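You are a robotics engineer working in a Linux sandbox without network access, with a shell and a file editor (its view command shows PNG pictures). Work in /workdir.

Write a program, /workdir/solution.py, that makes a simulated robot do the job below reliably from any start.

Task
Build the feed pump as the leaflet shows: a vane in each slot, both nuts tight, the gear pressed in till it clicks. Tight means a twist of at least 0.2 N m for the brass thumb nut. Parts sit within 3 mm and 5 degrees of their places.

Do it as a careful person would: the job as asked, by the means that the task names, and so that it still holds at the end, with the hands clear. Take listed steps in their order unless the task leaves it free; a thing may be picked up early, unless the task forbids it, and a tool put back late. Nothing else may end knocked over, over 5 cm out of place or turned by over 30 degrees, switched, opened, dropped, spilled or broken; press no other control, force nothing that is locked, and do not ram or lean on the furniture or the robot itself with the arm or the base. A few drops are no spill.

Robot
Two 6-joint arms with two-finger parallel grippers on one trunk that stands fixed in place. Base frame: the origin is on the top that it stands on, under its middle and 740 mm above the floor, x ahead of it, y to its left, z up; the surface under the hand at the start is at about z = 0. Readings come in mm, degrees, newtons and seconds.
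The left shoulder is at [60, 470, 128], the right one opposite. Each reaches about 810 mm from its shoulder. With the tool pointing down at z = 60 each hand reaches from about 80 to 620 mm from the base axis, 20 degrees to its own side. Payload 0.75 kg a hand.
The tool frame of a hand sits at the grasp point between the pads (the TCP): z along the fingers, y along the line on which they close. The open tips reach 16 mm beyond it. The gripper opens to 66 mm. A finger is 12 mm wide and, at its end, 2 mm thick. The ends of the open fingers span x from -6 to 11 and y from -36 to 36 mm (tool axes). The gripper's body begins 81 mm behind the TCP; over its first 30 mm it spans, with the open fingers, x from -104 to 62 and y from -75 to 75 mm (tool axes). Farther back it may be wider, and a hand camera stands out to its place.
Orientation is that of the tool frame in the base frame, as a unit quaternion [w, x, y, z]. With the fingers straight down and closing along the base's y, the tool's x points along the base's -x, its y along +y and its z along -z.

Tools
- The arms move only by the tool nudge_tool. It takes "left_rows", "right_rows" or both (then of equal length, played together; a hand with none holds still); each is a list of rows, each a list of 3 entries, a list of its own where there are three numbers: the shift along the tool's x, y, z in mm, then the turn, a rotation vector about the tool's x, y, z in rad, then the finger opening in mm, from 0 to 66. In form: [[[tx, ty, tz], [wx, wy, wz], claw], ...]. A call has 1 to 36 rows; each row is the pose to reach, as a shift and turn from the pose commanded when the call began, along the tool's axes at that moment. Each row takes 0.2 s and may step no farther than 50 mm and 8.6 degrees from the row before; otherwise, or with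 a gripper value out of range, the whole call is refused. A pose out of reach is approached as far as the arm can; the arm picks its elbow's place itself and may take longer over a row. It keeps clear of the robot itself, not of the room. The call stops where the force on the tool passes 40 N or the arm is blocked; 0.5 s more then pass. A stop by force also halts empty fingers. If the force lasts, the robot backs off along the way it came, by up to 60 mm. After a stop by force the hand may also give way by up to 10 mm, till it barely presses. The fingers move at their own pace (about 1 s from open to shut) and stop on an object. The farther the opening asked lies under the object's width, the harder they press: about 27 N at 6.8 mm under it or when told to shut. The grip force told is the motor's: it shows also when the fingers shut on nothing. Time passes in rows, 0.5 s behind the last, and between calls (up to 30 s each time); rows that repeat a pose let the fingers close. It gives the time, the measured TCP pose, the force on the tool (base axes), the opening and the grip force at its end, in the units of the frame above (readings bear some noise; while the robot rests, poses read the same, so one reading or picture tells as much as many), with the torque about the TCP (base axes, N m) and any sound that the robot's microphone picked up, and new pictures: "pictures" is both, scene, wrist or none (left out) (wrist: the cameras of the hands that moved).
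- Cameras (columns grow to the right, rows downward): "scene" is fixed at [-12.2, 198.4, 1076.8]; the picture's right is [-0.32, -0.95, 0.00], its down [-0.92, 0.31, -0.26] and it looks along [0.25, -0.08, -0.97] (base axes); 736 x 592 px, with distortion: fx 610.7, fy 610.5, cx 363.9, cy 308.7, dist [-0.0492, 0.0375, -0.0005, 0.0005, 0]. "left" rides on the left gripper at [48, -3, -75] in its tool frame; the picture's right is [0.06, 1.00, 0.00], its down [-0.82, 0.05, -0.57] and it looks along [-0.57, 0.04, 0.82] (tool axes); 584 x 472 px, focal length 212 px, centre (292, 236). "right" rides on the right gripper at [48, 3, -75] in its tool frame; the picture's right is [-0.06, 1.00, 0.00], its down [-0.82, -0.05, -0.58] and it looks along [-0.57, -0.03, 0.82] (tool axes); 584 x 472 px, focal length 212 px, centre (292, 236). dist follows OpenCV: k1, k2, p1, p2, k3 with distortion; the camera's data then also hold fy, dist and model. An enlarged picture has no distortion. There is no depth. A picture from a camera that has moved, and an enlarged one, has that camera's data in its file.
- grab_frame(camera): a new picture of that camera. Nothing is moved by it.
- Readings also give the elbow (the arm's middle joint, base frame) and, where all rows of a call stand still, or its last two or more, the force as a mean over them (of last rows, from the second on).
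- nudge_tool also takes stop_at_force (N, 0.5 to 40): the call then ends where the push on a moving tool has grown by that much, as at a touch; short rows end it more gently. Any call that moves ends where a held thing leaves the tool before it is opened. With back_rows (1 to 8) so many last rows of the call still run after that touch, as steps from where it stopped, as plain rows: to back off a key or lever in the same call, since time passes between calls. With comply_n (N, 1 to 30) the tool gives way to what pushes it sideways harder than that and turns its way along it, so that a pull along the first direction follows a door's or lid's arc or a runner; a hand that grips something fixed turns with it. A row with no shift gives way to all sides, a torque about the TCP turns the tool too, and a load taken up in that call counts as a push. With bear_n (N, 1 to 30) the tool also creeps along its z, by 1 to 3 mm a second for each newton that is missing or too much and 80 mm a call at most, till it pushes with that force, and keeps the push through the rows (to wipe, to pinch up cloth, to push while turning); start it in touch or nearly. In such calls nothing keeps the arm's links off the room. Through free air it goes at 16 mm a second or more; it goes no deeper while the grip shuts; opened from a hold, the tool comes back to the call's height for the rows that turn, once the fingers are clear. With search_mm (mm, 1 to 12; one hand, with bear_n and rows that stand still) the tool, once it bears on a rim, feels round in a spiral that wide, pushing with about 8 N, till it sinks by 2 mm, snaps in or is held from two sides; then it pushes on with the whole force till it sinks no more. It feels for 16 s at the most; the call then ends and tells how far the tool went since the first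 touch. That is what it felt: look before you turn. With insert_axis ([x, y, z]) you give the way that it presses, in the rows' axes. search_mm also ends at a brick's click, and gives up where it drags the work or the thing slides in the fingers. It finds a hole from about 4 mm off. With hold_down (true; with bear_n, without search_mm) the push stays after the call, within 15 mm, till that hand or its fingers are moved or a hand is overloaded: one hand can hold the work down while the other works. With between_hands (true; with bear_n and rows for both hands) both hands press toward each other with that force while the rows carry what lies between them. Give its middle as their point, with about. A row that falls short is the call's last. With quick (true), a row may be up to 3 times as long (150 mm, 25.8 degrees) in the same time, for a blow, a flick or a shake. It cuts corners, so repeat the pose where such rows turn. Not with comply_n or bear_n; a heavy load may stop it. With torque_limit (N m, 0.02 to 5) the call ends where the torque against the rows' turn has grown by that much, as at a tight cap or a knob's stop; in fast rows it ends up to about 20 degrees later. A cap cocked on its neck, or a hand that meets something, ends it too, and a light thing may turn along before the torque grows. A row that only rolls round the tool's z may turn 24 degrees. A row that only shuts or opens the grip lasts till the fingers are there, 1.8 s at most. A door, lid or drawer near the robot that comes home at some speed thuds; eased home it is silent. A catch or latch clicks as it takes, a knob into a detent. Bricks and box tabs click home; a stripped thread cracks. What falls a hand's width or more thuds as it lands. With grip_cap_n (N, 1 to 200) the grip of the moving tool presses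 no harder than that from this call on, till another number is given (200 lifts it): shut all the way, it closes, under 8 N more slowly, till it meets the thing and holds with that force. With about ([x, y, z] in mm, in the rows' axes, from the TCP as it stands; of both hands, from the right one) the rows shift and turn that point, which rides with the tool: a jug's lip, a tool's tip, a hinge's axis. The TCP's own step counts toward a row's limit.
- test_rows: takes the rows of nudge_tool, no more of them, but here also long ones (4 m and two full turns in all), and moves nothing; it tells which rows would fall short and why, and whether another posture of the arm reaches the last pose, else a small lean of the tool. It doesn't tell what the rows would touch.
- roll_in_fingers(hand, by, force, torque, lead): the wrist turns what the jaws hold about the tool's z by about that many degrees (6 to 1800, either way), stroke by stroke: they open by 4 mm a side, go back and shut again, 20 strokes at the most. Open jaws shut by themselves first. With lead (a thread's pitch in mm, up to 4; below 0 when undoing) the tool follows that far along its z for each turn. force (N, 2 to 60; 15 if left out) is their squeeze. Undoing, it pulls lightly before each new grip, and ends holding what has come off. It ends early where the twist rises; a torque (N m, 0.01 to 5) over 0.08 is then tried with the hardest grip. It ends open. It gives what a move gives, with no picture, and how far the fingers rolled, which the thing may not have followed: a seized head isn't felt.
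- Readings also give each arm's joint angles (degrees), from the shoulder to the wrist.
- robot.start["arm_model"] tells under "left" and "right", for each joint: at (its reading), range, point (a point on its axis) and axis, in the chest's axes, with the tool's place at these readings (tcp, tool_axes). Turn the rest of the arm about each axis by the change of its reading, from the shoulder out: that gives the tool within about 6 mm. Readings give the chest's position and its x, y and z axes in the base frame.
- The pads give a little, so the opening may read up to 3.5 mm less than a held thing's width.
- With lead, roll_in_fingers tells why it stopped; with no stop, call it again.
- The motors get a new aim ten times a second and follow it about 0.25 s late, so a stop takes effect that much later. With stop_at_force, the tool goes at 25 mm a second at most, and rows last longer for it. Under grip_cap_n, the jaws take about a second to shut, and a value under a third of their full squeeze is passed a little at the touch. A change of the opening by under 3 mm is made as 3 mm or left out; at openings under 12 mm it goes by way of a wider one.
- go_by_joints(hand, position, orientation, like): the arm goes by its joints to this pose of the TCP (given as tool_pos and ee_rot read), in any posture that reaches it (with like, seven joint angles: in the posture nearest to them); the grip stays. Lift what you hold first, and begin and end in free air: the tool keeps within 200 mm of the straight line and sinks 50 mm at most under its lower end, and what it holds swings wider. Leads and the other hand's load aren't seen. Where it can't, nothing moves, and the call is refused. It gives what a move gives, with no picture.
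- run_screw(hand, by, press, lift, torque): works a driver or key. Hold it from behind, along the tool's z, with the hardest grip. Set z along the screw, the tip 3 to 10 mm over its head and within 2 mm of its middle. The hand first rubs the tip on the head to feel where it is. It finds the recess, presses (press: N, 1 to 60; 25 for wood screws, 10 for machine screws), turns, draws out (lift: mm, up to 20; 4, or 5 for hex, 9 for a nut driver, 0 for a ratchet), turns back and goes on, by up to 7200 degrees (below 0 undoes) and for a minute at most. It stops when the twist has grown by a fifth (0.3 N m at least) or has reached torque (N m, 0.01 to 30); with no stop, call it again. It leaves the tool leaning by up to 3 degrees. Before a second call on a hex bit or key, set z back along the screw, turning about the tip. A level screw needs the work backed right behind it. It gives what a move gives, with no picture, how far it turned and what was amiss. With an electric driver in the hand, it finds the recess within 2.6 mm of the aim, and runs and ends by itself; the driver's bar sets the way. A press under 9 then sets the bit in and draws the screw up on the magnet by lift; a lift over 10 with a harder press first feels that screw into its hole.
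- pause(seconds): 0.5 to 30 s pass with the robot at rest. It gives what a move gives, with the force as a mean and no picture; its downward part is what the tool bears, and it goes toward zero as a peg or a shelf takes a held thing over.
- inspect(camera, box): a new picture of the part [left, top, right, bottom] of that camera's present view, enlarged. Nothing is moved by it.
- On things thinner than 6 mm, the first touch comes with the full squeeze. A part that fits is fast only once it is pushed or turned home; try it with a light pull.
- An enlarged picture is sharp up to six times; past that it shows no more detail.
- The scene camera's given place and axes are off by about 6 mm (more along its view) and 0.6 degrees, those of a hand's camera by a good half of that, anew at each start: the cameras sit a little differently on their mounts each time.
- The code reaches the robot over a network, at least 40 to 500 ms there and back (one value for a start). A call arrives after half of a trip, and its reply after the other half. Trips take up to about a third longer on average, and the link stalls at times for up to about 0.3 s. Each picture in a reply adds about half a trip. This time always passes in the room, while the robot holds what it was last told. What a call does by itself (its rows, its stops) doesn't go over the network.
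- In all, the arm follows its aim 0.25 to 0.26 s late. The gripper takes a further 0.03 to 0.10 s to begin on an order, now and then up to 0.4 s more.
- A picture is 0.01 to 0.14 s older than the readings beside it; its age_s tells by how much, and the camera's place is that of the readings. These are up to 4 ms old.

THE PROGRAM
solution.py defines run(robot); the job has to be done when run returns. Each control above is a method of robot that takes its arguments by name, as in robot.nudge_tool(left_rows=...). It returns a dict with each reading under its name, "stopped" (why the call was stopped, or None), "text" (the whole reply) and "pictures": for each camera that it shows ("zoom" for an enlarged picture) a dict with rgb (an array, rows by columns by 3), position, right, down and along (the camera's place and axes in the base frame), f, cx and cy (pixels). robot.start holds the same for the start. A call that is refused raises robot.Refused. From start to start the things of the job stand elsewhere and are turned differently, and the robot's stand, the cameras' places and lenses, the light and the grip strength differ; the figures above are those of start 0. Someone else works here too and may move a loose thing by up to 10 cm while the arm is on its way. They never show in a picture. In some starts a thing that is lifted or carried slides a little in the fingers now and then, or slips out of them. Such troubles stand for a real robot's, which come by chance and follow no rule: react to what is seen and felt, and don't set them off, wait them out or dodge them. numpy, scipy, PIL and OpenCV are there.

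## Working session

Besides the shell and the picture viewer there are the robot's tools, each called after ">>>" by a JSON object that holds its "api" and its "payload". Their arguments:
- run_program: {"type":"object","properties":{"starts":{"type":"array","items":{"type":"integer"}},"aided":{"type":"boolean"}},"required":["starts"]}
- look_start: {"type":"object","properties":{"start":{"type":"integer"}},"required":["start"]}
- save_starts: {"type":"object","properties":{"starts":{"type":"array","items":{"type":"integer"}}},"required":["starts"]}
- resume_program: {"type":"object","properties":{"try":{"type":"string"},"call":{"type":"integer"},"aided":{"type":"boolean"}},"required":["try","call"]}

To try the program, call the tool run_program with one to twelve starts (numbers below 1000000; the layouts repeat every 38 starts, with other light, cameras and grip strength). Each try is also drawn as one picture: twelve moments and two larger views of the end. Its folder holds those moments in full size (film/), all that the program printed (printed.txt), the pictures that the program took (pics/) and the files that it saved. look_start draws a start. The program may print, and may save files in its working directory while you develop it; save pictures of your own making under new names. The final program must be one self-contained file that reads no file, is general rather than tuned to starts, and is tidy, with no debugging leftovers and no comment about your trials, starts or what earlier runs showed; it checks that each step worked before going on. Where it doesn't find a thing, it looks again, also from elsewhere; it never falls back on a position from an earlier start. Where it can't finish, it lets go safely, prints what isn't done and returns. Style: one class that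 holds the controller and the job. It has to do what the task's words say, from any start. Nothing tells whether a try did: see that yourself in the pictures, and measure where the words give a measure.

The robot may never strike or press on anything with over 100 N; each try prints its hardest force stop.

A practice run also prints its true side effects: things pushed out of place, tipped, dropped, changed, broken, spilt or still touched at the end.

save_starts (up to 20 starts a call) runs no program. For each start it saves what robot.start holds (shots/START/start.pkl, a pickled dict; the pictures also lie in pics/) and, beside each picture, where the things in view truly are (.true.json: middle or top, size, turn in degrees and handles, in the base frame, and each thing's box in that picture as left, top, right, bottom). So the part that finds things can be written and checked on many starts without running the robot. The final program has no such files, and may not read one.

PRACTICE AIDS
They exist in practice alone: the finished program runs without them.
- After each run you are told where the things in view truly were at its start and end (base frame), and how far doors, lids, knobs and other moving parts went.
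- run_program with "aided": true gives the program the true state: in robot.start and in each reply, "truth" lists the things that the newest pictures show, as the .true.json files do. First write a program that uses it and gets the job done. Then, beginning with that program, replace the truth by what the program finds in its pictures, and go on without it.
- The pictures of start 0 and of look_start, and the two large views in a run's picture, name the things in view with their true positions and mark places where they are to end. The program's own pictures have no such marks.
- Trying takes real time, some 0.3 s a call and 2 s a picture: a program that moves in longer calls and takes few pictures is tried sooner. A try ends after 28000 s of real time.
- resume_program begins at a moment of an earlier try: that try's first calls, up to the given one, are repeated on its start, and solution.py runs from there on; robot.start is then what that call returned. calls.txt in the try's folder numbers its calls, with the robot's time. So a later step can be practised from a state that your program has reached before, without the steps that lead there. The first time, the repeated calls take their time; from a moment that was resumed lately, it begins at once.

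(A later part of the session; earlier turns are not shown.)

```bash
cd /workdir; cat src/e_plan.py
```

```text
    # ------------------------------------------------------------ planning a move

    def pose_cost(self, arm, T, opening, thing, rise, care=.3):
        """What speaks against a pose of the hand from which it must also be able to rise.

        A stretched arm trembles, which counts as much as the move needs `care`. So do a nearly straight wrist,
        a hand so near its own shoulder that the robot holds it back, and failures in a like pose.
        """
        key = (arm.hand, round(opening), rise, care, *T[:3, 3].round(), *T[:3, :3].round(2).ravel())
        if key not in self.costs:
            (around, distance), (mast_around, mast_distance) = self.bearing(arm, T[:3, 3]), self.bearing(arm, (0, 0))
            joints = self.solve(arm, T) if distance < 720 else None
            if joints is None or self.solve(arm, backed_off(T, rise), joints) is None:
                self.costs[key] = np.inf
            else:
                lean, stretch = np.arccos(np.clip(-T[2, 2], -1, 1)) / DEG, max(0, 60 - joints[2] / DEG)
                past_mast = min(distance - mast_distance, 130 - mast_distance * abs(around - mast_around))
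                by_shoulder = 152 - min(self.bearing(arm, carry(T, (0, y, -60)))[1] for y in (-37, 0, 37))
                failures = sum((np.abs(difference(T, failed)) < LIKE_POSE).all() for failed in arm.failures)
                self.costs[key] = (self.crowding(T, hand_points(opening), thing) + lean / 12 + joints[5] ** 2 / 5
                                   + care * stretch + max(0, 27 - abs(joints[4]) / DEG) / 2 + max(0, past_mast)
                                   + max(0, by_shoulder) / 2 + 5 * failures ** 2)
        return self.costs[key]

    @staticmethod
    def grasp_poses(kind, T, for_seat):
        """Poses of the hand on a part that lies at pose T, each with its lean and its distance from the middle.

        The hand tilts along with a part that is nearly upright, and the lean counts from there. A plate that
        is only to be moved may be taken as far from its middle as its weight allows.
        """
        handling, tilt = HANDLING[kind], np.arccos(np.clip(T[2, 2], -1, 1))
        if tilt < UPRIGHT or kind not in MIDDLES:
            frame, tips = T @ upright(z=handling.tips), pose((handling.shift, 0, 0) - TIP)
            headings = QUARTERS if kind == 'vane' and not for_seat else handling.grips
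            leans = (0, -10, 10, -20, 20, -35, 35, -41)[:5 if for_seat else None]
        else:
            frame, tips = pose(carry(T, (0, 0, MIDDLES[kind]))), pose((0, 0, 4) - TIP)
            sides = QUARTERS if abs(T[2, 2]) < .2 else BOTH_WAYS
            headings = ALL_ROUND if tilt > 165 * DEG else np.arctan2(T[1, 2], T[0, 2]) + sides
            leans = (-41, -38, -28, -14, 0, 14, 28, 38, 46, 49)
        corners = carry(T, SHAPES[kind].corners)
        floor = (-.5 if np.ptp(corners[:, 2]) < 7 else 1.5) + max(0, corners[:, 2].min()) * (handling.tips > 0)
        offsets = [0] if for_seat or kind in MIDDLES else np.array([0, -30, 30]) / handling.weight
        for yaw, lean, offset in product(headings, np.array(leans) * DEG, offsets):
            tool = frame @ tool_down((offset, 0, 0), yaw, lean) @ tips
            across = carry(inverse(tool), corners)[:, 1]
            tool = tool @ pose((0, (across.min() + across.max()) / 2, 0))
            yield raised(tool, max(0, floor - carry(tool, TIP_CORNERS)[:, 2].min())), lean, offset

    def picks(self, thing, T, for_seat=False):
        """The ways to pick up a part that lies at pose T, the best first; fewer will do to seat it."""
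        picks = []
        for tool, lean, offset in self.grasp_poses(thing.kind, T, for_seat):
            grip = inverse(tool) @ T
            width = np.ptp(carry(grip, SHAPES[thing.kind].corners)[:, 1])
            slant = lean - upright_lean(grip)
            for arm in self.arms:
                cost, opening = min((self.pose_cost(arm, tool, opening, thing, 25) + extra, opening) for opening, extra
                                    in ((min(width + 16, OPEN), 0), (min(width + 8, OPEN), 1.5)))
                if cost < np.inf:
                    cost += 1.5 * max(0, cost - 10) + 5 * bool(offset)
                    picks.append(Record(cost=cost, arm=arm, grip=grip, width=width, opening=opening, lean=lean,
                                        slant=wrapped(slant, np.pi if thing.kind == 'vane' else 2 * np.pi)))
        return sorted(picks, key=lambda pick: pick.cost)

    @staticmethod
    def release_height(kind, grip):
        """How far above its seat a part is let go, so that the fingertips stay off what is there."""
        handling, tips = HANDLING[kind], carry(inverse(grip), TIP_CORNERS)[:, 2].min()
        return max(handling.landing, handling.floor + .8 - handling.seat - tips)

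    def seat_cost(self, thing, pick, seat):
        handling, low = HANDLING[thing.kind], self.release_height(thing.kind, pick.grip)
        T = raised(seat, low) @ inverse(pick.grip)
        cost = self.pose_cost(pick.arm, T, pick.width + handling.release, thing, round(handling.entry + 12 - low), 1.3)
        return cost + .3 * max(0, pick.lean / DEG) * (thing.kind == 'vane')

    def nut_grasp(self, nut, yaw):
        """The hand round a nut on its stud, low enough to follow it all the way down."""
        point = carry(self.place_of(self.block), (*self.state[nut.slot[:2]], HANDLING['nut'].seat + 4.5))
        return tool_down(point, yaw) @ pose((0, 0, -TIP[2]))

    def turning_cost(self, arm, nut, yaw):
        return max(self.pose_cost(arm, self.nut_grasp(nut, yaw - turn), 36, nut, 25, .5)
                   for turn in np.linspace(0, STROKE, 13))

    def direct_plan(self, thing, T, seats):
        """The best way to take an upright part from pose T straight to one of its seats, or None."""
        plans = [Record(cost=pick.cost + self.seat_cost(thing, pick, self.place_of(anchor) @ seat), pick=pick,
                        anchor=anchor, seat=seat, spot=None)
                 for pick in self.picks(thing, T, True) for anchor, seat in seats]
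        return min((plan for plan in plans if plan.cost < np.inf), key=lambda plan: plan.cost, default=None)

    def free_spots(self, thing, arm, wanted):
        """Places within the arm's reach to set a part down, with up to `wanted` mm of room round them."""
        grid, block = MAP[::4, ::4].reshape(-1, 3), self.place_of(self.block)[:3, 3]
        room = np.min([self.gaps(grid + (0, 0, z), thing) for z in (4, 33)], axis=(0, 1))
        reach = {other.hand: np.linalg.norm(grid[:, :2] - other.points[0, :2], axis=1) for other in self.arms}
        nearest = min(self.bearing(other, block)[1] for other in self.arms)
        builder = np.min([reach[other.hand] for other in self.arms
                          if self.bearing(other, block)[1] <= max(nearest, 500)], axis=0)
        apart = np.linalg.norm(grid - block, axis=1)
        merit = np.minimum(room, wanted) - .03 * apart - .3 * np.maximum(130 - apart, 0)
        merit -= .4 * sum(np.maximum(np.abs(distance - 380) - 130, 0) for distance in (reach[arm.hand], builder))
        usable = (room > SHAPES[thing.kind].size + 8) & (grid[:, 0] > 20) & (self.block.found | (apart > 230))
        spots = []
        while usable.any() and len(spots) < 8:
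            spots.append(grid[np.where(usable, merit, -np.inf).argmax()])
            usable &= np.linalg.norm(grid - spots[-1], axis=1) > 35
        return spots

    def set_downs(self, thing, pick, turn, spot):
        """Costs and poses for setting a part down at a spot after tilting the hand by `turn`, the best first."""
        options = []
        for yaw in ALL_ROUND:
            T = tool_down((0, 0, 0), yaw, pick.lean + turn) @ pick.grip
            points = carry(T, SHAPES[thing.kind].corners)
            T = pose(spot - np.r_[points.mean(0)[:2], points[:, 2].min()]) @ T
            options.append((self.pose_cost(pick.arm, T @ inverse(pick.grip), pick.width + 10, thing, 25), T))
        return sorted((option for option in options if option[0] < np.inf), key=lambda option: option[0])

    @staticmethod
    def rightings(pick):
        """The tilts of the hand that stand the part up or, if it is upside down, lay it on its side.

        There are none for a part that is held by its ends.
        """
        turns = [-pick.slant] if abs(pick.slant) < 100 * DEG else [np.pi / 2, -np.pi / 2]
        return [turn for turn in turns if -44.5 * DEG < pick.lean + turn < 52.5 * DEG and abs(pick.grip[1, 2]) < .5]

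    def cost_from(self, thing, T, seats):
        """What it will cost to go on with a part that lies at pose T."""
        if abs(T[2, 2]) > .96 and (T[2, 2] > 0 or thing.kind == 'vane'):
            plan = self.direct_plan(thing, upright(*T[:2, 3], 0, heading(T)), seats)
            return 25 if plan is None else plan.cost
        return 25 + min([pick.cost for pick in self.picks(thing, T) if self.rightings(pick)] + [50])

    def detour_plan(self, thing, seats):
        """The best way to move a part to where, and how, it can be taken further, or None."""
        T, plans = self.place_of(thing), []
        picks, toppled = self.picks(thing, T), T[2, 2] < np.cos(UPRIGHT)
        for arm in self.arms:
            own = [pick for pick in picks if pick.arm is arm]
            moves = [(pick, turn) for pick in own for turn in self.rightings(pick)][:4] if toppled else []
            moves += [(pick, 0) for pick in own[:4 if thing.form.size < 50 else 10]]
            for spot in self.free_spots(thing, arm, 110 if toppled else thing.form.size + 45) if moves else ():
                options = [(pick.cost + cost + 15 * (toppled and not turn), pick, place) for pick, turn in moves
                           for cost, place in self.set_downs(thing, pick, turn, spot)[:3]]
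                options.sort(key=lambda option: option[0])
                for cost, pick, place in options[:3 if thing.form.period else 1]:
                    if cost + 3 < min([plan.cost for plan in plans] + [np.inf]) - 4:
                        plans.append(Record(cost=cost + self.cost_from(thing, place, seats), pick=pick, spot=place))
        return min(plans, key=lambda plan: plan.cost, default=None)

    def plan(self, things, seats):
        """The best next move for any of these like parts: to a seat if possible, else to a better place."""
        self.costs = {}
        plans = [(self.direct_plan(thing, self.place_of(thing), seats), thing)
                 for thing in things if thing.form.edges is SHAPES[thing.kind].edges
                 and thing.form.rest[2, 2] > np.cos(UPRIGHT)]
        options = [(plan.cost, plan, thing) for plan, thing in plans if plan]
        if min([option[0] for option in options] + [np.inf]) > 13:
            plans = [(self.detour_plan(thing, seats), thing) for thing in things]
            options += [(plan.cost + 6 + 8 * thing.moves, plan, thing) for plan, thing in plans if plan]
        if not options:
            for thing in things:
                self.forget(thing)
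            raise Trouble(f'there is no way to take the {things[0].kind}')
        return min(options, key=lambda option: option[0])[1:]
```

```bash
cd /workdir; cat src/f_job.py
```

```text
    # ------------------------------------------------------------ handling

    def confirm(self, arm, thing):
        """Sights a thing, or gives it up for lost."""
        if not self.sight(arm, thing, .55):
            self.unsettle(thing, 4, 8 * DEG)
            if not self.sight(arm, thing):
                self.forget(thing)
                raise Trouble(f'the {thing.kind} is not where it was')

    def look_at_block(self, arm, height, roll):
        """Takes the empty hand over the block; false if there is no room for that."""
        place = self.place_of(self.block)[:3, 3]
        around, distance = self.bearing(arm, place)
        for back in (0, 40, 80):
            T = self.polar_pose(arm, around, distance - back, height) @ upright(yaw=roll)
            if self.solve_loosely(arm, T) is not None and self.crowding(T, hand_points(OPEN)) < 1:
                self.travel(arm, T)
                return True
        return False

    def study_block(self, arm):
        """Views from several sides calibrate the arm where it is to build."""
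        if self.look_at_block(arm, 185, 0):
            self.confirm(arm, self.block)
        for roll in (-110, 0, 110):
            if self.look_at_block(arm, 128, roll * DEG):
                self.sight(arm, self.block)
        arm.knows_block = True

    def pick(self, thing, pick):
        """Takes a part. Till the fingers hold it, the grasp counts among those that failed."""
        arm = pick.arm

        def grasp(height=0):
            return backed_off(self.place_of(thing) @ inverse(pick.grip), height)

        top, tips = (points[:, 2] for points in (carry(self.place_of(thing), thing.form.corners),
                                                 carry(grasp(), TIP_CORNERS)))
        clear = top.max() + 9 - tips.min()
        self.unsettle(thing, 1.5, 3 * DEG)
        arm.failures.append(grasp())
        arm.opening = OPEN
        self.travel(arm, grasp(clear + 50))
        self.confirm(arm, thing)
        arm.opening = pick.opening
        self.glide(arm, grasp(clear), 12)
        self.confirm(arm, thing)
        self.settle(arm, grasp(clear), within=(1, 3, 1.5 * DEG))
        if self.lag(arm, grasp(clear)) < 5 and self.lower(arm, grasp(), 7, 2.5):
            self.settle(arm, grasp(), within=(.8, 1, 1.2 * DEG), tries=4, free=False)
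        # Fingers that are to go right down to the part's support and stop a little early have most likely met it.
        lag = self.lag(arm, grasp())
        early = lag if abs(tips.min() - top.min()) < 2 and 2 < lag < 7.5 else 0
        if np.linalg.norm(self.miss(arm, grasp(early), TIP)[0][:3]) < 3.5:
            self.set_fingers(arm, 0)
        if abs(self.width(arm) - pick.width + .8) > 2.2:
            self.forget(thing)
            self.set_fingers(arm, pick.opening)
            raise Trouble(f'the fingers did not get hold of the {thing.kind}')
        # The jaws square the part up; only its place along their faces stays as it was.
        offset = difference(pick.grip, inverse(self.tool(arm)) @ raised(self.place_of(thing), early))
        arm.held, arm.held_width = thing, self.width(arm)
        arm.grip = arm.grasped = displaced(pick.grip, offset * (1, 0, 1, 0, 1, 0))
        self.sight_held(arm, GRASP_ERRORS, [0])
        arm.grasped = arm.grip
        arm.failures.pop()
        self.glide(arm, backed_off(self.tool(arm), 20), 8)

    def let_go(self, arm, margin):
        self.play(arm, [self.aim_for(arm, arm.joints)] * 2)
        arm.held = None
        self.set_fingers(arm, self.width(arm) + margin)

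    def withdraw(self, arm):
        """Takes the hand up, and opens it there if it is empty."""
        stations = self.above(arm, arm.joints)
        if stations:
            self.drive(arm, stations, 15)
        if arm.held is None and arm.opening < OPEN:
            self.set_fingers(arm, OPEN)

    def set_down(self, arm, place):
        """Lowers the held part onto the table at this pose; it will be looked for again there."""
        thing = arm.held

        def goal(height):
            points = carry(place, thing.form.corners)
            tips = carry(place @ inverse(arm.grip), TIP_CORNERS)
            return raised(place, height + max(-points[:, 2].min(), -2 - tips[:, 2].min())) @ inverse(arm.grip)

        self.travel(arm, goal(35))
        self.sight_held(arm)
        self.lower(arm, goal(10), 10, 2)
        self.settle(arm, goal(10), arm.grip[:3, 3], (3, 3, 1 * DEG), 2, False)
        self.lower(arm, goal(-8), 4, 0)
        self.let_go(arm, 12)
        thing.moves += 1
        self.forget(thing, place[:3, 3])
        self.withdraw(arm)

    def set_aside(self, arm):
        """Frees a hand that cannot go on with its part."""
        self.costs, T, thing = {}, self.tool(arm), arm.held
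        pick = Record(arm=arm, grip=arm.grip, lean=np.arctan2(-T[2, 0], -T[2, 2]), width=arm.held_width)
        if (T @ arm.grip)[2, 2] > .8:
            pick.lean = upright_lean(arm.grip)
        options = [(cost + rank, place) for rank, spot in enumerate(self.free_spots(thing, arm, thing.form.size + 45))
                   for cost, place in self.set_downs(thing, pick, 0, spot)[:1]]
        if not options:
            raise LookupError(f'there is no place to put the {thing.kind} down')
        self.set_down(arm, min(options, key=lambda option: option[0])[1])

    def dip(self, arm, entry):
        """Lines the held part up over the pose at which it enters, and lowers it a little way in.

        The shoulder alone does that where its arc is steep enough; the other joints then stay put.
        """
        foot, joints = arm.grip[:3, 3], self.solve(arm, entry, arm.joints)
        if joints is None:
            raise Trouble('the seat is out of reach')
        T, jacobian = self.true_chain(arm, joints)
        rate = (lever(T[:3, :3] @ foot) @ jacobian)[:3, 1]
        swing, slope, hover = np.eye(6)[1] / rate[2], rate[:2] / rate[2], raised(entry, 4)
        if np.hypot(*slope) > .25:
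            swing, slope = None, (0, 0)
        else:
            hover = self.true_chain(arm, joints + 4 * swing)[0]
        self.settle(arm, hover, foot, (.4, 2, .7 * DEG), free=False, slope=slope)
        return self.lower(arm, raised(entry, -6), 7, 1.8, swing)

    def check_grip(self, arm):
        """Measures the grip again. A part that has swung round in it is better set down and taken afresh."""
        seen = self.sight_held(arm)
        swung = (inverse(arm.grasped) @ arm.grip)[2, 2] < np.cos(10 * DEG)
        if (swung or not seen) and arm.held.moves < 5:
            raise Trouble(f'the {arm.held.kind} has shifted in the fingers')

    def leeway(self, anchor, seat):
        """The shift from a seat to the middle of the room round it: a slot is longer where the liner is far."""
        if anchor is self.block:
            return np.zeros(3)
        outward = np.r_[seat[:2, 3], 0] / SLOT_RADIUS
        return outward * SLOT_PLAY * min(1, 1 + upright(yaw=self.state[anchor.slot[3]])[0, :3] @ outward)

    def insert(self, arm, anchor, seat):
        """Lowers the held part into its seat, given on the anchor. Where it meets something it tries afresh."""
        thing, handling = arm.held, HANDLING[arm.held.kind]

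        def goal(height, shift=0):
            place = pose(self.leeway(anchor, seat) * (height >= handling.entry)) @ raised(seat, height)
            return self.place_of(anchor) @ place @ inverse(arm.grip) @ pose((shift, 0, 0))

        for shift in (0, 0, .9, -.9, 0, 1.8, -1.8):
            views = [goal(handling.entry + 40) @ pose((0, y, 0)) for y in ((-90, 90) if thing.form.size > 50 else [0])]
            self.travel(arm, min(views, key=lambda T: self.crowding(T, self.outline(arm)) + 1000 * (
                self.solve_loosely(arm, T) is None) + self.bearing(arm, T[:3, 3])[1] / 100))
            self.confirm(arm, self.block)
            self.check_grip(arm)
            self.glide(arm, goal(handling.entry + 13), 15)
            self.check_grip(arm)
            self.sight(arm, anchor)
            self.glide(arm, goal(handling.entry + 5, shift), 6, free=False)
            self.sight(arm, anchor)
            low = self.release_height(thing.kind, arm.grip)
            if self.dip(arm, goal(handling.entry, shift)) and self.lower(arm, goal(low), 14, 2.5):
                self.let_go(arm, handling.release)
                return
            self.glide(arm, raised(self.tool(arm), 8), 5, free=False)
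            for pushed in (anchor, self.block):
                self.unsettle(pushed, .5, 1 * DEG)
        arm.failures.append(goal(low))
        raise Trouble(f'the {thing.kind} does not go in')

    def is_seated(self, arm, thing, score=.45):
        """Whether a part shows in its seat; that is all it needs, unless it is a nut or the gear."""
        if thing.kind == 'vane':
            T = self.place_of(thing)
            view = self.photograph(arm, surroundings(thing.form, T, 25))
            top = carry(T, level_grid((0, 0), (4, 1), thing.form.top, 1))
            seated = sample(red_parts(view).astype(np.uint8), project(view, top)[0]).mean() > .6
        else:
            seated = self.sight(arm, thing, score)
        thing.fast = seated and thing.kind not in ('nut', 'gear')
        return seated

    def check_seated(self, arm, thing):
        """Looks whether a part is in its seat, if need be from other sides."""
        self.withdraw(arm)
        for roll in (None, 0, 80 * DEG, -80 * DEG):
            if roll is None or self.look_at_block(arm, 135, roll):
                self.sight(arm, self.block)
                if self.is_seated(arm, thing):
                    return
        self.forget(thing)
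        raise Trouble(f'the {thing.kind} is not in its seat')

    # ------------------------------------------------------------ the job

    def fitted(self, kind):
        return [thing for thing in self.things if thing.kind == kind and thing.base is not None]

    def seats(self, kind):
        """The empty places for a part, each as the thing to aim by and the pose on that."""
        handling, anchor = HANDLING[kind], self.block
        places = [upright(x, 0, handling.seat) for x in
                  {'rotor': [BORE_X], 'gear': [BORE_X], 'nut': [-STUD_X, STUD_X]}.get(kind, [0])]
        if kind == 'vane':
            anchor, = self.fitted('rotor')
            places = [upright(yaw=yaw) @ upright(SLOT_RADIUS, 0, 20) for yaw in QUARTERS]
        taken = [(inverse(self.place_of(anchor)) @ self.place_of(thing))[:2, 3] for thing in self.fitted(kind)]
        return [(anchor, place @ upright(yaw=yaw)) for place in places for yaw in handling.headings
                if all(np.linalg.norm(place[:2, 3] - other) > 10 for other in taken)]

    def enter_seat(self, thing, anchor, seat):
        """Notes a part as lying in this seat."""
        seat = inverse(self.place_of(self.block)) @ self.place_of(anchor) @ seat
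        thing.base, thing.form, thing.found, thing.turned = self.block, SHAPES[thing.kind], True, 0
        self.put(thing, raised(seat, HANDLING[thing.kind].landing), .5, (3 if thing.kind == 'rotor' else .7) * DEG)

    def search_seats(self, thing):
        """Looks whether a part that was lost over the block has dropped into a seat."""
        last_seen, tried = thing.last_seen, []
        arm = min(self.arms, key=lambda arm: self.bearing(arm, last_seen)[1])
        if self.steps_left()[0][2] == thing.kind and self.look_at_block(arm, 135, 0):
            self.confirm(arm, self.block)
            for anchor, seat in self.seats(thing.kind):
                if not any(np.allclose(seat[:3, 3], place) for place in tried):
                    tried.append(seat[:3, 3])
                    self.enter_seat(thing, anchor, seat)
                    if thing.kind == 'rotor':
                        self.unsettle(thing, 1, 15 * DEG)
                    if self.is_seated(arm, thing, .6):
                        return
                    self.forget(thing, last_seen)

    def ready(self):
        """Empties and lifts both hands, and makes sure of the block."""
        for arm in self.arms:
            self.withdraw(arm)
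            if arm.held is not None:
                self.set_aside(arm)
        if not self.block.found:
            self.search(self.block)

    def fit_part(self, kind):
        """Makes the next move with a part of this kind: into its seat, or to where it can be taken better."""
        alike = next(kinds for kinds in LOOKALIKES if kind in kinds)
        for thing in self.missing():
            if not thing.found and (thing.kind in alike or thing.last_seen is not None):
                self.search(thing)
        loose = [thing for thing in self.standing() if thing.kind == kind and thing.base is None]
        if not loose:
            return
        plan, thing = self.plan(loose, self.seats(kind))
        arm, self.snapped = plan.pick.arm, False
        if plan.spot is None and not arm.knows_block:
            self.study_block(arm)
        self.pick(thing, plan.pick)
        if plan.spot is not None:
            self.set_down(arm, plan.spot)
            return
        self.insert(arm, plan.anchor, plan.seat)
        self.enter_seat(thing, plan.anchor, plan.seat)
        self.check_seated(arm, thing)

    def best_approach(self, cost):
        """The arm and the heading of its tool with the least cost."""
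        self.costs = {}
        arm, yaw = min(((arm, yaw) for arm in self.arms for yaw in ALL_ROUND), key=lambda way: cost(*way))
        if not arm.knows_block:
            self.study_block(arm)
        return arm, yaw

    def wring(self, arm):
        """Turns on in small steps with the hardest grip, and comes back; gives the greatest twist."""
        twists = [self.twist(arm, 0, 0)]
        while len(twists) < 10 and twists[-1] < .32:
            twists.append(self.twist(arm, 0, 4 * DEG))
        self.twist(arm, 36, -4 * DEG * (len(twists) - 1))
        return max(twists)

    def stroke(self, arm, nut):
        """Half a turn with a grip that slips once the nut is home, late ones in small steps; true if it resists."""
        step, turn, resists = STROKE / (1 if nut.turned < 9.5 * STROKE else 9), 0, False
        while turn < STROKE - DEG and not resists:
            turn, nut.turned = turn + step, nut.turned + step
            resists = self.twist(arm, 22.5, step) > .095
        if self.width(arm) < 23.1:
            raise Trouble('the fingers lost the nut')
        self.twist(arm, 36, -turn)
        return resists

    def run_down(self, arm, nut, grasp):
        """Turns a nut stroke by stroke and wrings it whenever it resists; true if it is tight.

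        Where the pads slip, the reading stays under the peak of the twist and each wring gains a little more.
        """
        twists = []
        for _ in range(24):
            self.settle(arm, grasp, (0, 0, TIP[2]), (.8, 1.5, 1.5 * DEG), 4, False)
            if self.stroke(arm, nut) or nut.turned > 14 * STROKE:
                self.settle(arm, grasp, (0, 0, TIP[2]), (.8, 1.5, 1.5 * DEG), 4, False)
                twists.append(self.wring(arm))
                if max(twists) > .3 or sum(twist > .19 for twist in twists) > 4:
                    return True
            if nut.turned > 22 * STROKE:
                self.forget(nut)
                raise Trouble('the nut does not take the thread')
        return False

    def tighten(self, nut):
        arm, yaw = self.best_approach(lambda arm, yaw: self.turning_cost(arm, nut, yaw))
        self.travel(arm, raised(self.nut_grasp(nut, yaw), 38))
        self.confirm(arm, self.block)
        self.sight(arm, nut)
        grasp, arm.opening, tight = self.nut_grasp(nut, yaw), 38, False
        self.glide(arm, raised(grasp, 22), 8)
        self.settle(arm, raised(grasp, 22), within=(1, 3, 1 * DEG))
        try:
            tight = self.lower(arm, grasp, 7, 2.5) and self.run_down(arm, nut, grasp)
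        finally:
            height, doubt = (0, .2) if tight else (HANDLING['nut'].landing / 2, 3)
            self.put(nut, upright(*self.state[nut.slot[:2]], HANDLING['nut'].seat + height), .5, DEG, doubt)
            self.unsettle(self.block, 1, 1 * DEG)
            self.set_fingers(arm, 38)
            arm.failures += [grasp] * (not tight)
        self.check_seated(arm, nut)
        nut.fast = tight

    def press_in(self, gear):
        """Pushes the gear down with the shut fingers, harder and harder till it clicks."""
        def goal(yaw, height=0):
            return tool_down(carry(self.place_of(gear), (0, 0, gear.form.top + height)), yaw) @ pose(-TIP)

        if not self.snapped:
            arm, yaw = self.best_approach(lambda arm, yaw: self.pose_cost(arm, goal(yaw), 0, gear, 30, 1.3))
            self.travel(arm, goal(yaw, 25))
            self.confirm(arm, self.block)
            self.set_fingers(arm, 0)
            self.glide(arm, goal(yaw, 6), 8)
            self.settle(arm, goal(yaw, 6), within=(1, 2, 1.5 * DEG))
            self.lower(arm, goal(yaw, -6), 6, 0)
            for force in range(10, 35, 4):
                if self.snapped or not self.drive(arm, [arm.joints - force * self.give(arm)[0]], 5, free=False):
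                    break
            self.check_seated(arm, gear)
        gear.fast = self.snapped

    def steps_left(self):
        """What remains of the leaflet, in its order: the name of each step, what does it, and to what."""
        steps = []
        for kind in HANDLING:
            fitted, fasten = self.fitted(kind), {'nut': self.tighten, 'gear': self.press_in}.get(kind)
            steps += [(f'fasten the {kind}', fasten, thing) for thing in fitted if fasten and not thing.fast]
            steps += [(f'fit a {kind}', self.fit_part, kind)] * (KIT.count(kind) - len(fitted))
        return steps

    def attempt(self, step, *details):
        """Does a step; false if something went wrong that another attempt may mend."""
        try:
            step(*details)
        except (Trouble, self.robot.Refused) as trouble:
            print(f'Setback: {trouble}')
            for arm in self.arms:
                arm.in_step = False
            return False
        return True

    def work(self):
        tries = Counter()
        while steps := self.steps_left():
            name, step, part = steps[0]
            tries[name, len(steps)] += 1
            if tries[name, len(steps)] > ATTEMPTS:
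                raise LookupError('it went wrong too often')
            if self.attempt(self.ready):
                self.attempt(step, part)

    def finish(self):
        """Leaves the hands empty and clear of the work."""
        for arm in self.arms:
            self.withdraw(arm)
            if arm.held is not None:
                self.set_aside(arm)
        for arm in self.arms:
            self.park(arm)

    def build(self):
        self.note(self.reply)
        try:
            self.survey()
            self.work()
            print('The pump is built.')
        except LookupError as failure:
            print(f'Giving up, as {failure}. Not done: ' + ', '.join(step[0] for step in self.steps_left()))
        any(self.attempt(self.finish) for _ in range(4))


def run(robot):
    PumpBuilder(robot).build()
```

```bash
cd /workdir; cat src/a_geometry.py
```

```text
"""Builds the feed pump. Lengths are in mm, angles in rad, poses are 4 x 4 matrices."""
from collections import Counter
from itertools import combinations, product
from types import SimpleNamespace as Record

import cv2
import numpy as np

DEG = np.pi / 180
HANDS = ('left', 'right')
JOINTS = [0, 1, 3, 4, 5, 6]


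# ---------------------------------------------------------------- poses

def rotation(vector):
    return cv2.Rodrigues(np.asarray(vector, float))[0]


def rotation_vector(R):
    return cv2.Rodrigues(np.ascontiguousarray(R))[0].ravel()


def pose(position=(0, 0, 0), R=np.eye(3)):
    T = np.eye(4)
    T[:3, :3], T[:3, 3] = R, position
    return T


def upright(x=0, y=0, z=0, yaw=0):
    return pose((x, y, z), rotation((0, 0, yaw)))


def inverse(T):
    return pose(-T[:3, :3].T @ T[:3, 3], T[:3, :3].T)


def carry(T, points):
    return np.asarray(points, float) @ T[:3, :3].T + T[:3, 3]


def difference(A, B):
    """The shift and the turn, in base axes, that lead from pose A to pose B."""
    return np.r_[B[:3, 3] - A[:3, 3], rotation_vector(B[:3, :3] @ A[:3, :3].T)]


def displaced(T, step):
    return pose(T[:3, 3] + step[:3], rotation(step[3:]) @ T[:3, :3])


def raised(T, height):
    return upright(z=height) @ T


def backed_off(T, height):
    """A pose of the hand higher up on its way out: straight up or, by the mast or if canted, along the fingers."""
    if np.hypot(*T[:2, 3]) < 110 or abs(T[2, 1]) > .1:
        return pose(height * T[:3, 2] / T[2, 2]) @ T
    return raised(T, height)


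def heading(T):
    return np.arctan2(T[1, 0], T[0, 0])


def wrapped(angle, period=2 * np.pi):
    return (angle + period / 2) % period - period / 2


def lever(arm):
    """Maps a shift and turn of one point to those of a point that lies `arm` further on."""
    L = np.eye(6)
    L[:3, 3:] = np.cross(np.eye(3), arm).T
    return L


def from_quaternion(quaternion):
    w, v = quaternion[0], np.array(quaternion[1:], float)
    size = np.linalg.norm(v)
    return rotation(v / max(size, 1e-9) * 2 * np.arctan2(size, w))


def to_quaternion(R):
    v = rotation_vector(R)
    angle = np.linalg.norm(v)
    return [float(c) for c in np.r_[np.cos(angle / 2), v / max(angle, 1e-9) * np.sin(angle / 2)]]


def tool_down(position, yaw, lean=0):
    """Fingers down and the camera's side toward `yaw`; a positive lean lowers that side."""
    return pose(position, rotation((0, 0, yaw)) @ rotation((0, lean, 0)) @ np.diag([1., -1, -1]))


def upright_lean(grip):
    """The lean of the hand at which a part that it holds in this grip is upright."""
    return np.arctan2(-grip[0, 2], -grip[2, 2])


# ---------------------------------------------------------------- shapes of the parts

def line(a, b, step=1.5):
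    """Edge samples as rows of point and direction."""
    a, b = np.array(a, float), np.array(b, float)
    length = np.linalg.norm(b - a)
    along = np.linspace(.6, length - .6, max(2, int(length / step)))[:, None]
    return np.c_[a + along * (b - a) / length, np.tile((b - a) / length, (len(along), 1))]


def ring(x, y, z, radius, step=1.):
    a = np.linspace(0, 2 * np.pi, max(12, int(2 * np.pi * radius / step)), endpoint=False)
    return np.c_[x + radius * np.cos(a), y + radius * np.sin(a), 0 * a + z, -np.sin(a), np.cos(a), 0 * a]


def loop(corners, z, step=1.5):
    return np.vstack([line([*a, z], [*b, z], step) for a, b in zip(corners, np.roll(corners, -1, 0))])


def oblong(a, b, chamfer=0):
    quarter = [(a, b - chamfer), (a - chamfer, b)] if chamfer else [(a, b)]
    half = quarter + [(-x, y) for x, y in quarter[::-1]]
    return np.array(half + [(-x, -y) for x, y in half], float)


def disc(x, y, radius):
    return ring(x, y, 0, radius, radius / 3.2)[:, :2]


def prism(corners, low, high):
    """A convex solid: its corners, and its faces as rows of outward normal and offset."""
    side = np.roll(corners, -1, 0) - corners
    n = np.c_[side[:, 1], -side[:, 0]] / np.linalg.norm(side, axis=1)[:, None]
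    faces = np.vstack([np.c_[n, 0 * n[:, 0], (n * corners).sum(1)], [0, 0, 1, high], [0, 0, -1, -low]])
    return Record(faces=faces, corners=np.array([(*c, z) for c in corners for z in (low, high)]))


def shape(top, edges, solids, rods=(), holes=(), period=2 * np.pi):
    """`rods` are upright cylinders (x, y, radius, low, high), `holes` run right through at (x, radius)."""
    edges = np.vstack(edges)
    corners = np.vstack([s.corners for s in solids] or [edges[:, :3]])
    return Record(top=top, edges=edges, solids=[s.faces for s in solids], corners=corners, rods=rods, holes=holes,
                  period=period, round=not period, size=np.linalg.norm(edges[:, :2], axis=1).max(), rest=np.eye(4),
                  askew=False)


def bore(x, top, radius, chamfer=.8, step=1.):
    return np.vstack([ring(x, 0, top, radius + chamfer, step), ring(x, 0, top - chamfer, radius, step)])


def plate_shape(top, centre_hole, marks=(), period=2 * np.pi):
    outline, holes = oblong(48, 28, 9), [(-STUD_X, 4.45), (STUD_X, 4.45), centre_hole]
    edges = [loop(outline, top), loop(outline, 0), *marks] + [bore(x, top, r, step=.8 + r / 20) for x, r in holes]
    return shape(top, edges, [prism(outline, 0, top - .8)], holes=holes, period=period)


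def block_shape():
    outline, studs = oblong(62, 36, 7), [(x, 0, 4, 63, 80) for x in (-STUD_X, STUD_X)]
    edges = [loop(outline, 31, 2), loop(outline, 0, 2), ring(BORE_X, 0, 31, 7.5)]
    edges += [ring(x, 0, z, radius, .6) for x in (-STUD_X, STUD_X) for z, radius in ((STUD_TOP, 2.8), (80.8, 4))]
    solids = [prism(outline, 0, 31)] + [prism(disc(x, 0, 4), 31, 80.8) for x in (-STUD_X, STUD_X)]
    return shape(31, edges, solids + [prism(oblong(82, 8), 7, 23)], studs)


def rotor_shape(face, *rings):
    """The rotor as seen on its slotted face at this height, with these further edges."""
    rim = ring(0, 0, face, 20.7)
    edges = [*rings, rim[np.abs(rim[:, :2]).min(1) > 4]]
    slot = [(20.5, 3.27, face), (8.05, 3.27, face), (8.05, -3.27, face), (20.5, -3.27, face)]
    for quarter in range(4):
        corners = carry(upright(yaw=quarter * np.pi / 2), slot)
        edges += [line(a, b, 1) for a, b in zip(corners, corners[1:])]
    solids = [prism(disc(0, 0, 21), 20, 38), prism(disc(0, 0, 7), 0, 20)]
    return shape(39, edges, solids, [(0, 0, 21, 21, 38), (0, 0, 7, 1, 19)], period=np.pi / 2)


def box_shape(a, b, top, step=1.5):
    outline = oblong(a, b)
    edges = [loop(outline, top, step), loop(outline, 0, step)] + [line([*c, 0], [*c, top], step) for c in outline]
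    return shape(top, edges, [prism(outline, 0, top)], period=np.pi)


def turned_shape(steps, rings):
    """A round part seen from any side: `steps` are (radius, low, high), `rings` are (height, radius)."""
    rings = rings + [(z, radius - .2) for radius, *ends in steps for z in ends]
    solids = [prism(disc(0, 0, radius - .3), low, high) for radius, low, high in steps]
    return shape(steps[-1][2], [ring(0, 0, *r) for r in rings], solids, [(0, 0, *step) for step in steps], period=0)


def tipped(form, R, period=2 * np.pi, askew=False):
    """The shape turned by R. It rests so on the table, unless it lies `askew` on or against something."""
    points = form.edges[:, :3] @ R.T
    low, high = points.min(0), points.max(0)
    rest = pose(np.r_[-(low + high)[:2] / 2, -low[2]], R)
    points = carry(rest, form.edges[:, :3])
    radii = np.hypot(points[:, 0], points[:, 1])
    top = np.percentile(points[:, 2], 60) if period else points[radii > form.size - 1, 2].max()
    return Record(**dict(vars(form), rest=rest, period=period, top=top, size=max(form.size, radii.max()), askew=askew))


def fallen(form, tilt, roll=0, period=2 * np.pi):
    """The shape as it rests when it is rolled about its own axis and tipped over."""
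    return tipped(form, rotation((0, tilt * DEG, 0)) @ rotation((0, 0, roll * DEG)), period)


STUD_X, STUD_TOP, BORE_X, REST_TOP = 37, 82, -3, 12
SHAPES = {
    'block': block_shape(),
    'plate': plate_shape(5, (BORE_X, 7.4), [ring(BORE_X, y, 5, 1.8) for y in (-17, 17)]),
    'liner': plate_shape(20, (0, 24.8), period=np.pi),
    'cover': plate_shape(10, (BORE_X, 5.6)),
    'rotor': rotor_shape(39, bore(0, 39, 5.3, .9)),
    'vane': box_shape(5.85, 2.35, 18.9, .7),
    'nut': shape(15, [ring(0, 0, 15, 12.25), bore(0, 15, 3.95, 1, .7)],
                 [prism(disc(0, 0, 13), 5, 14), prism(disc(0, 0, 8), 0, 5)], period=0),
    'gear': shape(41, [ring(0, 0, 41, 16.9), ring(0, 0, 41, 11.8)],
                  [prism(disc(0, 0, 17.5), 30, 41), prism(disc(0, 0, 4.8), 0, 30)], period=0),
}
ROUND = {
    'rotor': (turned_shape([(7, 0, 20), (21, 20, 39)], [(39, 6.2)]), 55),
    'gear': (turned_shape([(5, 1, 28), (17.1, 28, 40)], [(0, 4), (40, 11.8), (42, 7)]), 65),
    'nut': (turned_shape([(8.1, 0, 4.2), (12.5, 5, 15)], [(0, 4.95), (15, 4.95)]), 46),
}
FALLEN = {kind: [fallen(form, slant), fallen(form, 90), fallen(form, 180, period=0)]
          for kind, (form, slant) in ROUND.items()}
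FALLEN['rotor'][2] = fallen(rotor_shape(20, ring(0, 0, 0, 6.5), ring(0, 0, 38.5, 20.8)), 180, period=np.pi / 2)
FALLEN['vane'] = [fallen(SHAPES['vane'], 90, roll, np.pi) for roll in (0, 90)]

# A part's weight. How it is held: the height of the fingertips on it, their shift along the tool's x, the tool's
# headings. How it goes in: its foot's height on the block, the heights above that at which it enters and at which
# it comes to rest, the height of what is under the fingertips, the headings that suit, and how far to let go.
BOTH_WAYS, QUARTERS, ALL_ROUND = (np.arange(0, 360, step) * DEG for step in (180, 90, 30))
HANDLING = {kind: Record(**dict(zip(('weight', 'tips', 'shift', 'grips', 'seat', 'entry', 'landing', 'floor',
                                     'headings', 'release'), values))) for kind, values in {
    'plate': (2, -4.5, -3, BOTH_WAYS, 32, 50, 0, 33, [0], 10),
    'liner': (4.5, 7, -3, BOTH_WAYS, 37, 45, 0, 32, BOTH_WAYS, 10),
    'rotor': (2, 29, 0, QUARTERS + 45 * DEG, 17, 20, 0, 57, QUARTERS, 6),
    'vane': (0, 11.5, 0, BOTH_WAYS, 37, 19, 0, 57, BOTH_WAYS, 4),
    'cover': (1.3, 1.8, -3, BOTH_WAYS, 57, 25, 0, 32, [0], 10),
    'nut': (.4, 4, 2.5, ALL_ROUND, 67, 15, 7.3, 67, ALL_ROUND, 10),
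    'gear': (.7, 31, 0, ALL_ROUND, 42.5, 24.5, 1, 67, ALL_ROUND, 8),
}.items()}
MIDDLES = {'rotor': 30, 'vane': 9.45, 'nut': 10.5, 'gear': 34}
SLOT_RADIUS, SLOT_PLAY = 14.8, 1.4
LOOKALIKES = [('block',), ('vane',), ('plate', 'liner', 'cover'), ('rotor', 'nut', 'gear')]
KIT = ['block', 'plate', 'liner', 'rotor', 'vane', 'vane', 'vane', 'vane', 'cover', 'nut', 'nut', 'gear']


def flanks(rods, eye):
    """The outlines of upright cylinders as seen from `eye`."""
    edges = []
    for x, y, radius, low, high in rods:
        away = eye[:2] - (x, y)
        distance = np.linalg.norm(away)
        for side in (-1, 1) if distance > 1.5 * radius else ():
            a = np.arctan2(away[1], away[0]) + side * np.arccos(radius / distance)
            foot = (x + radius * np.cos(a), y + radius * np.sin(a))
            edges.append(line([*foot, low], [*foot, high]))
    return edges


def concealed(points, eye, form, margin=0.):
    """Which points the shape, widened by `margin`, hides from `eye`; all in the shape's frame."""
    behind, rays = np.zeros(len(points), bool), eye - points
    for faces in form.solids:
        room = faces[:, 3] + margin * (faces[:, 2] == 0) - .02 - points @ faces[:, :3].T
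        rate = rays @ faces[:, :3].T
        hit = room / np.where(np.abs(rate) < 1e-9, 1e-9, rate)
        behind |= np.where(rate < 0, hit, 0).max(1) < np.where(rate >= 0, hit, 1).min(1)
    for x, radius in form.holes:
        mouths = [points + rays * np.maximum((z - points[:, 2:]) / (rays[:, 2:] + 1e-9), 0) for z in (0, form.top - .8)]
        behind &= np.max([np.hypot(m[:, 0] - x, m[:, 1]) for m in mouths], axis=0) > radius - .1 - margin / 2
    return behind


def central(points):
    """Which points of a shape lie inside the outline that the plates share."""
    return np.hypot(points[:, 0], points[:, 1]) < 26.5


def surroundings(form, T, margin, chosen=slice(None)):
    """Points that enclose a shape, or the chosen part of it, at pose T with a margin."""
    points = carry(T, form.edges[chosen, :3])
    return np.vstack([points + (x, y, 0) for x, y in disc(0, 0, margin)])


def gap_to(form, T, points):
    """How far the points are outside a shape at pose T; below zero inside."""
    local = carry(inverse(T), points)
    return np.min([(local @ faces[:, :3].T - faces[:, 3]).max(-1) for faces in form.solids], axis=0)


def visible_edges(form, T, eye):
    """The edge samples, in the shape's frame, that face `eye` when the shape has pose T."""
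    eye = carry(inverse(T), eye)
    edges = np.vstack([form.edges] + flanks(form.rods, eye))
    return edges[~concealed(edges[:, :3], eye, form)]


def finger_corners(opening, side):
    """One finger's outline for its camera: outer edge, tip, inner edge (tool frame)."""
    corners = np.array([(12.5, 10.9, -4.6), (8.4, 1.8, 15.9), (8.4, 0, 15.9), (-1.5, 0, 16), (-16.3, 4.1, -24.6)])
    return (corners + (0, opening / 2, 0)) * (1, side, 1)


def hand_points(opening):
    """Points on the outside of the hand (tool frame), each with the room that it should have."""
    fingers = [(x, side * (opening / 2 + y), 16 - h, 2.5 + h / 20) for side in (-1, 1)
               for h in (0, 5, 10, 15, 20, 26, 33, 42, 56, 72)
               for x, y in ((8.4 + .2 * h, 2 + .44 * h), (-.1 * h, 2 + .44 * h), (-1.5 - .37 * h, .1 * h), (8.4, 0))]
    outline = [(x, y) for x in (-104, -65, 62) for y in (-22, 0, 22)]
    outline += [(x, y) for x in (-35, 0, 35) for y in (-75, -48, 48, 75)]
    body = [(x, y, z, 15) for x, y in outline for z in (-81, -111)] + [(58, y, -68, 12) for y in (-22, 22)]
    wrist = [(x, y, z, 15) for x, y in disc(0, 0, 45)[::2] for z in (-150, -200)]
    return np.array(fingers + body + wrist)
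```

```bash
cd /workdir; rm -rf src_final2; cp -r src src_final2; cp pump.py solution.py; md5sum solution.py; python -c "import ast;ast.parse(open('solution.py').read())"; grep -n -E "open\(|truth|pickle|import " solution.py
```

```text
e942a4e75436b1d596186cfc7e282ec6  solution.py
2:from collections import Counter
3:from itertools import combinations, product
4:from types import SimpleNamespace as Record
6:import cv2
7:import numpy as np
```

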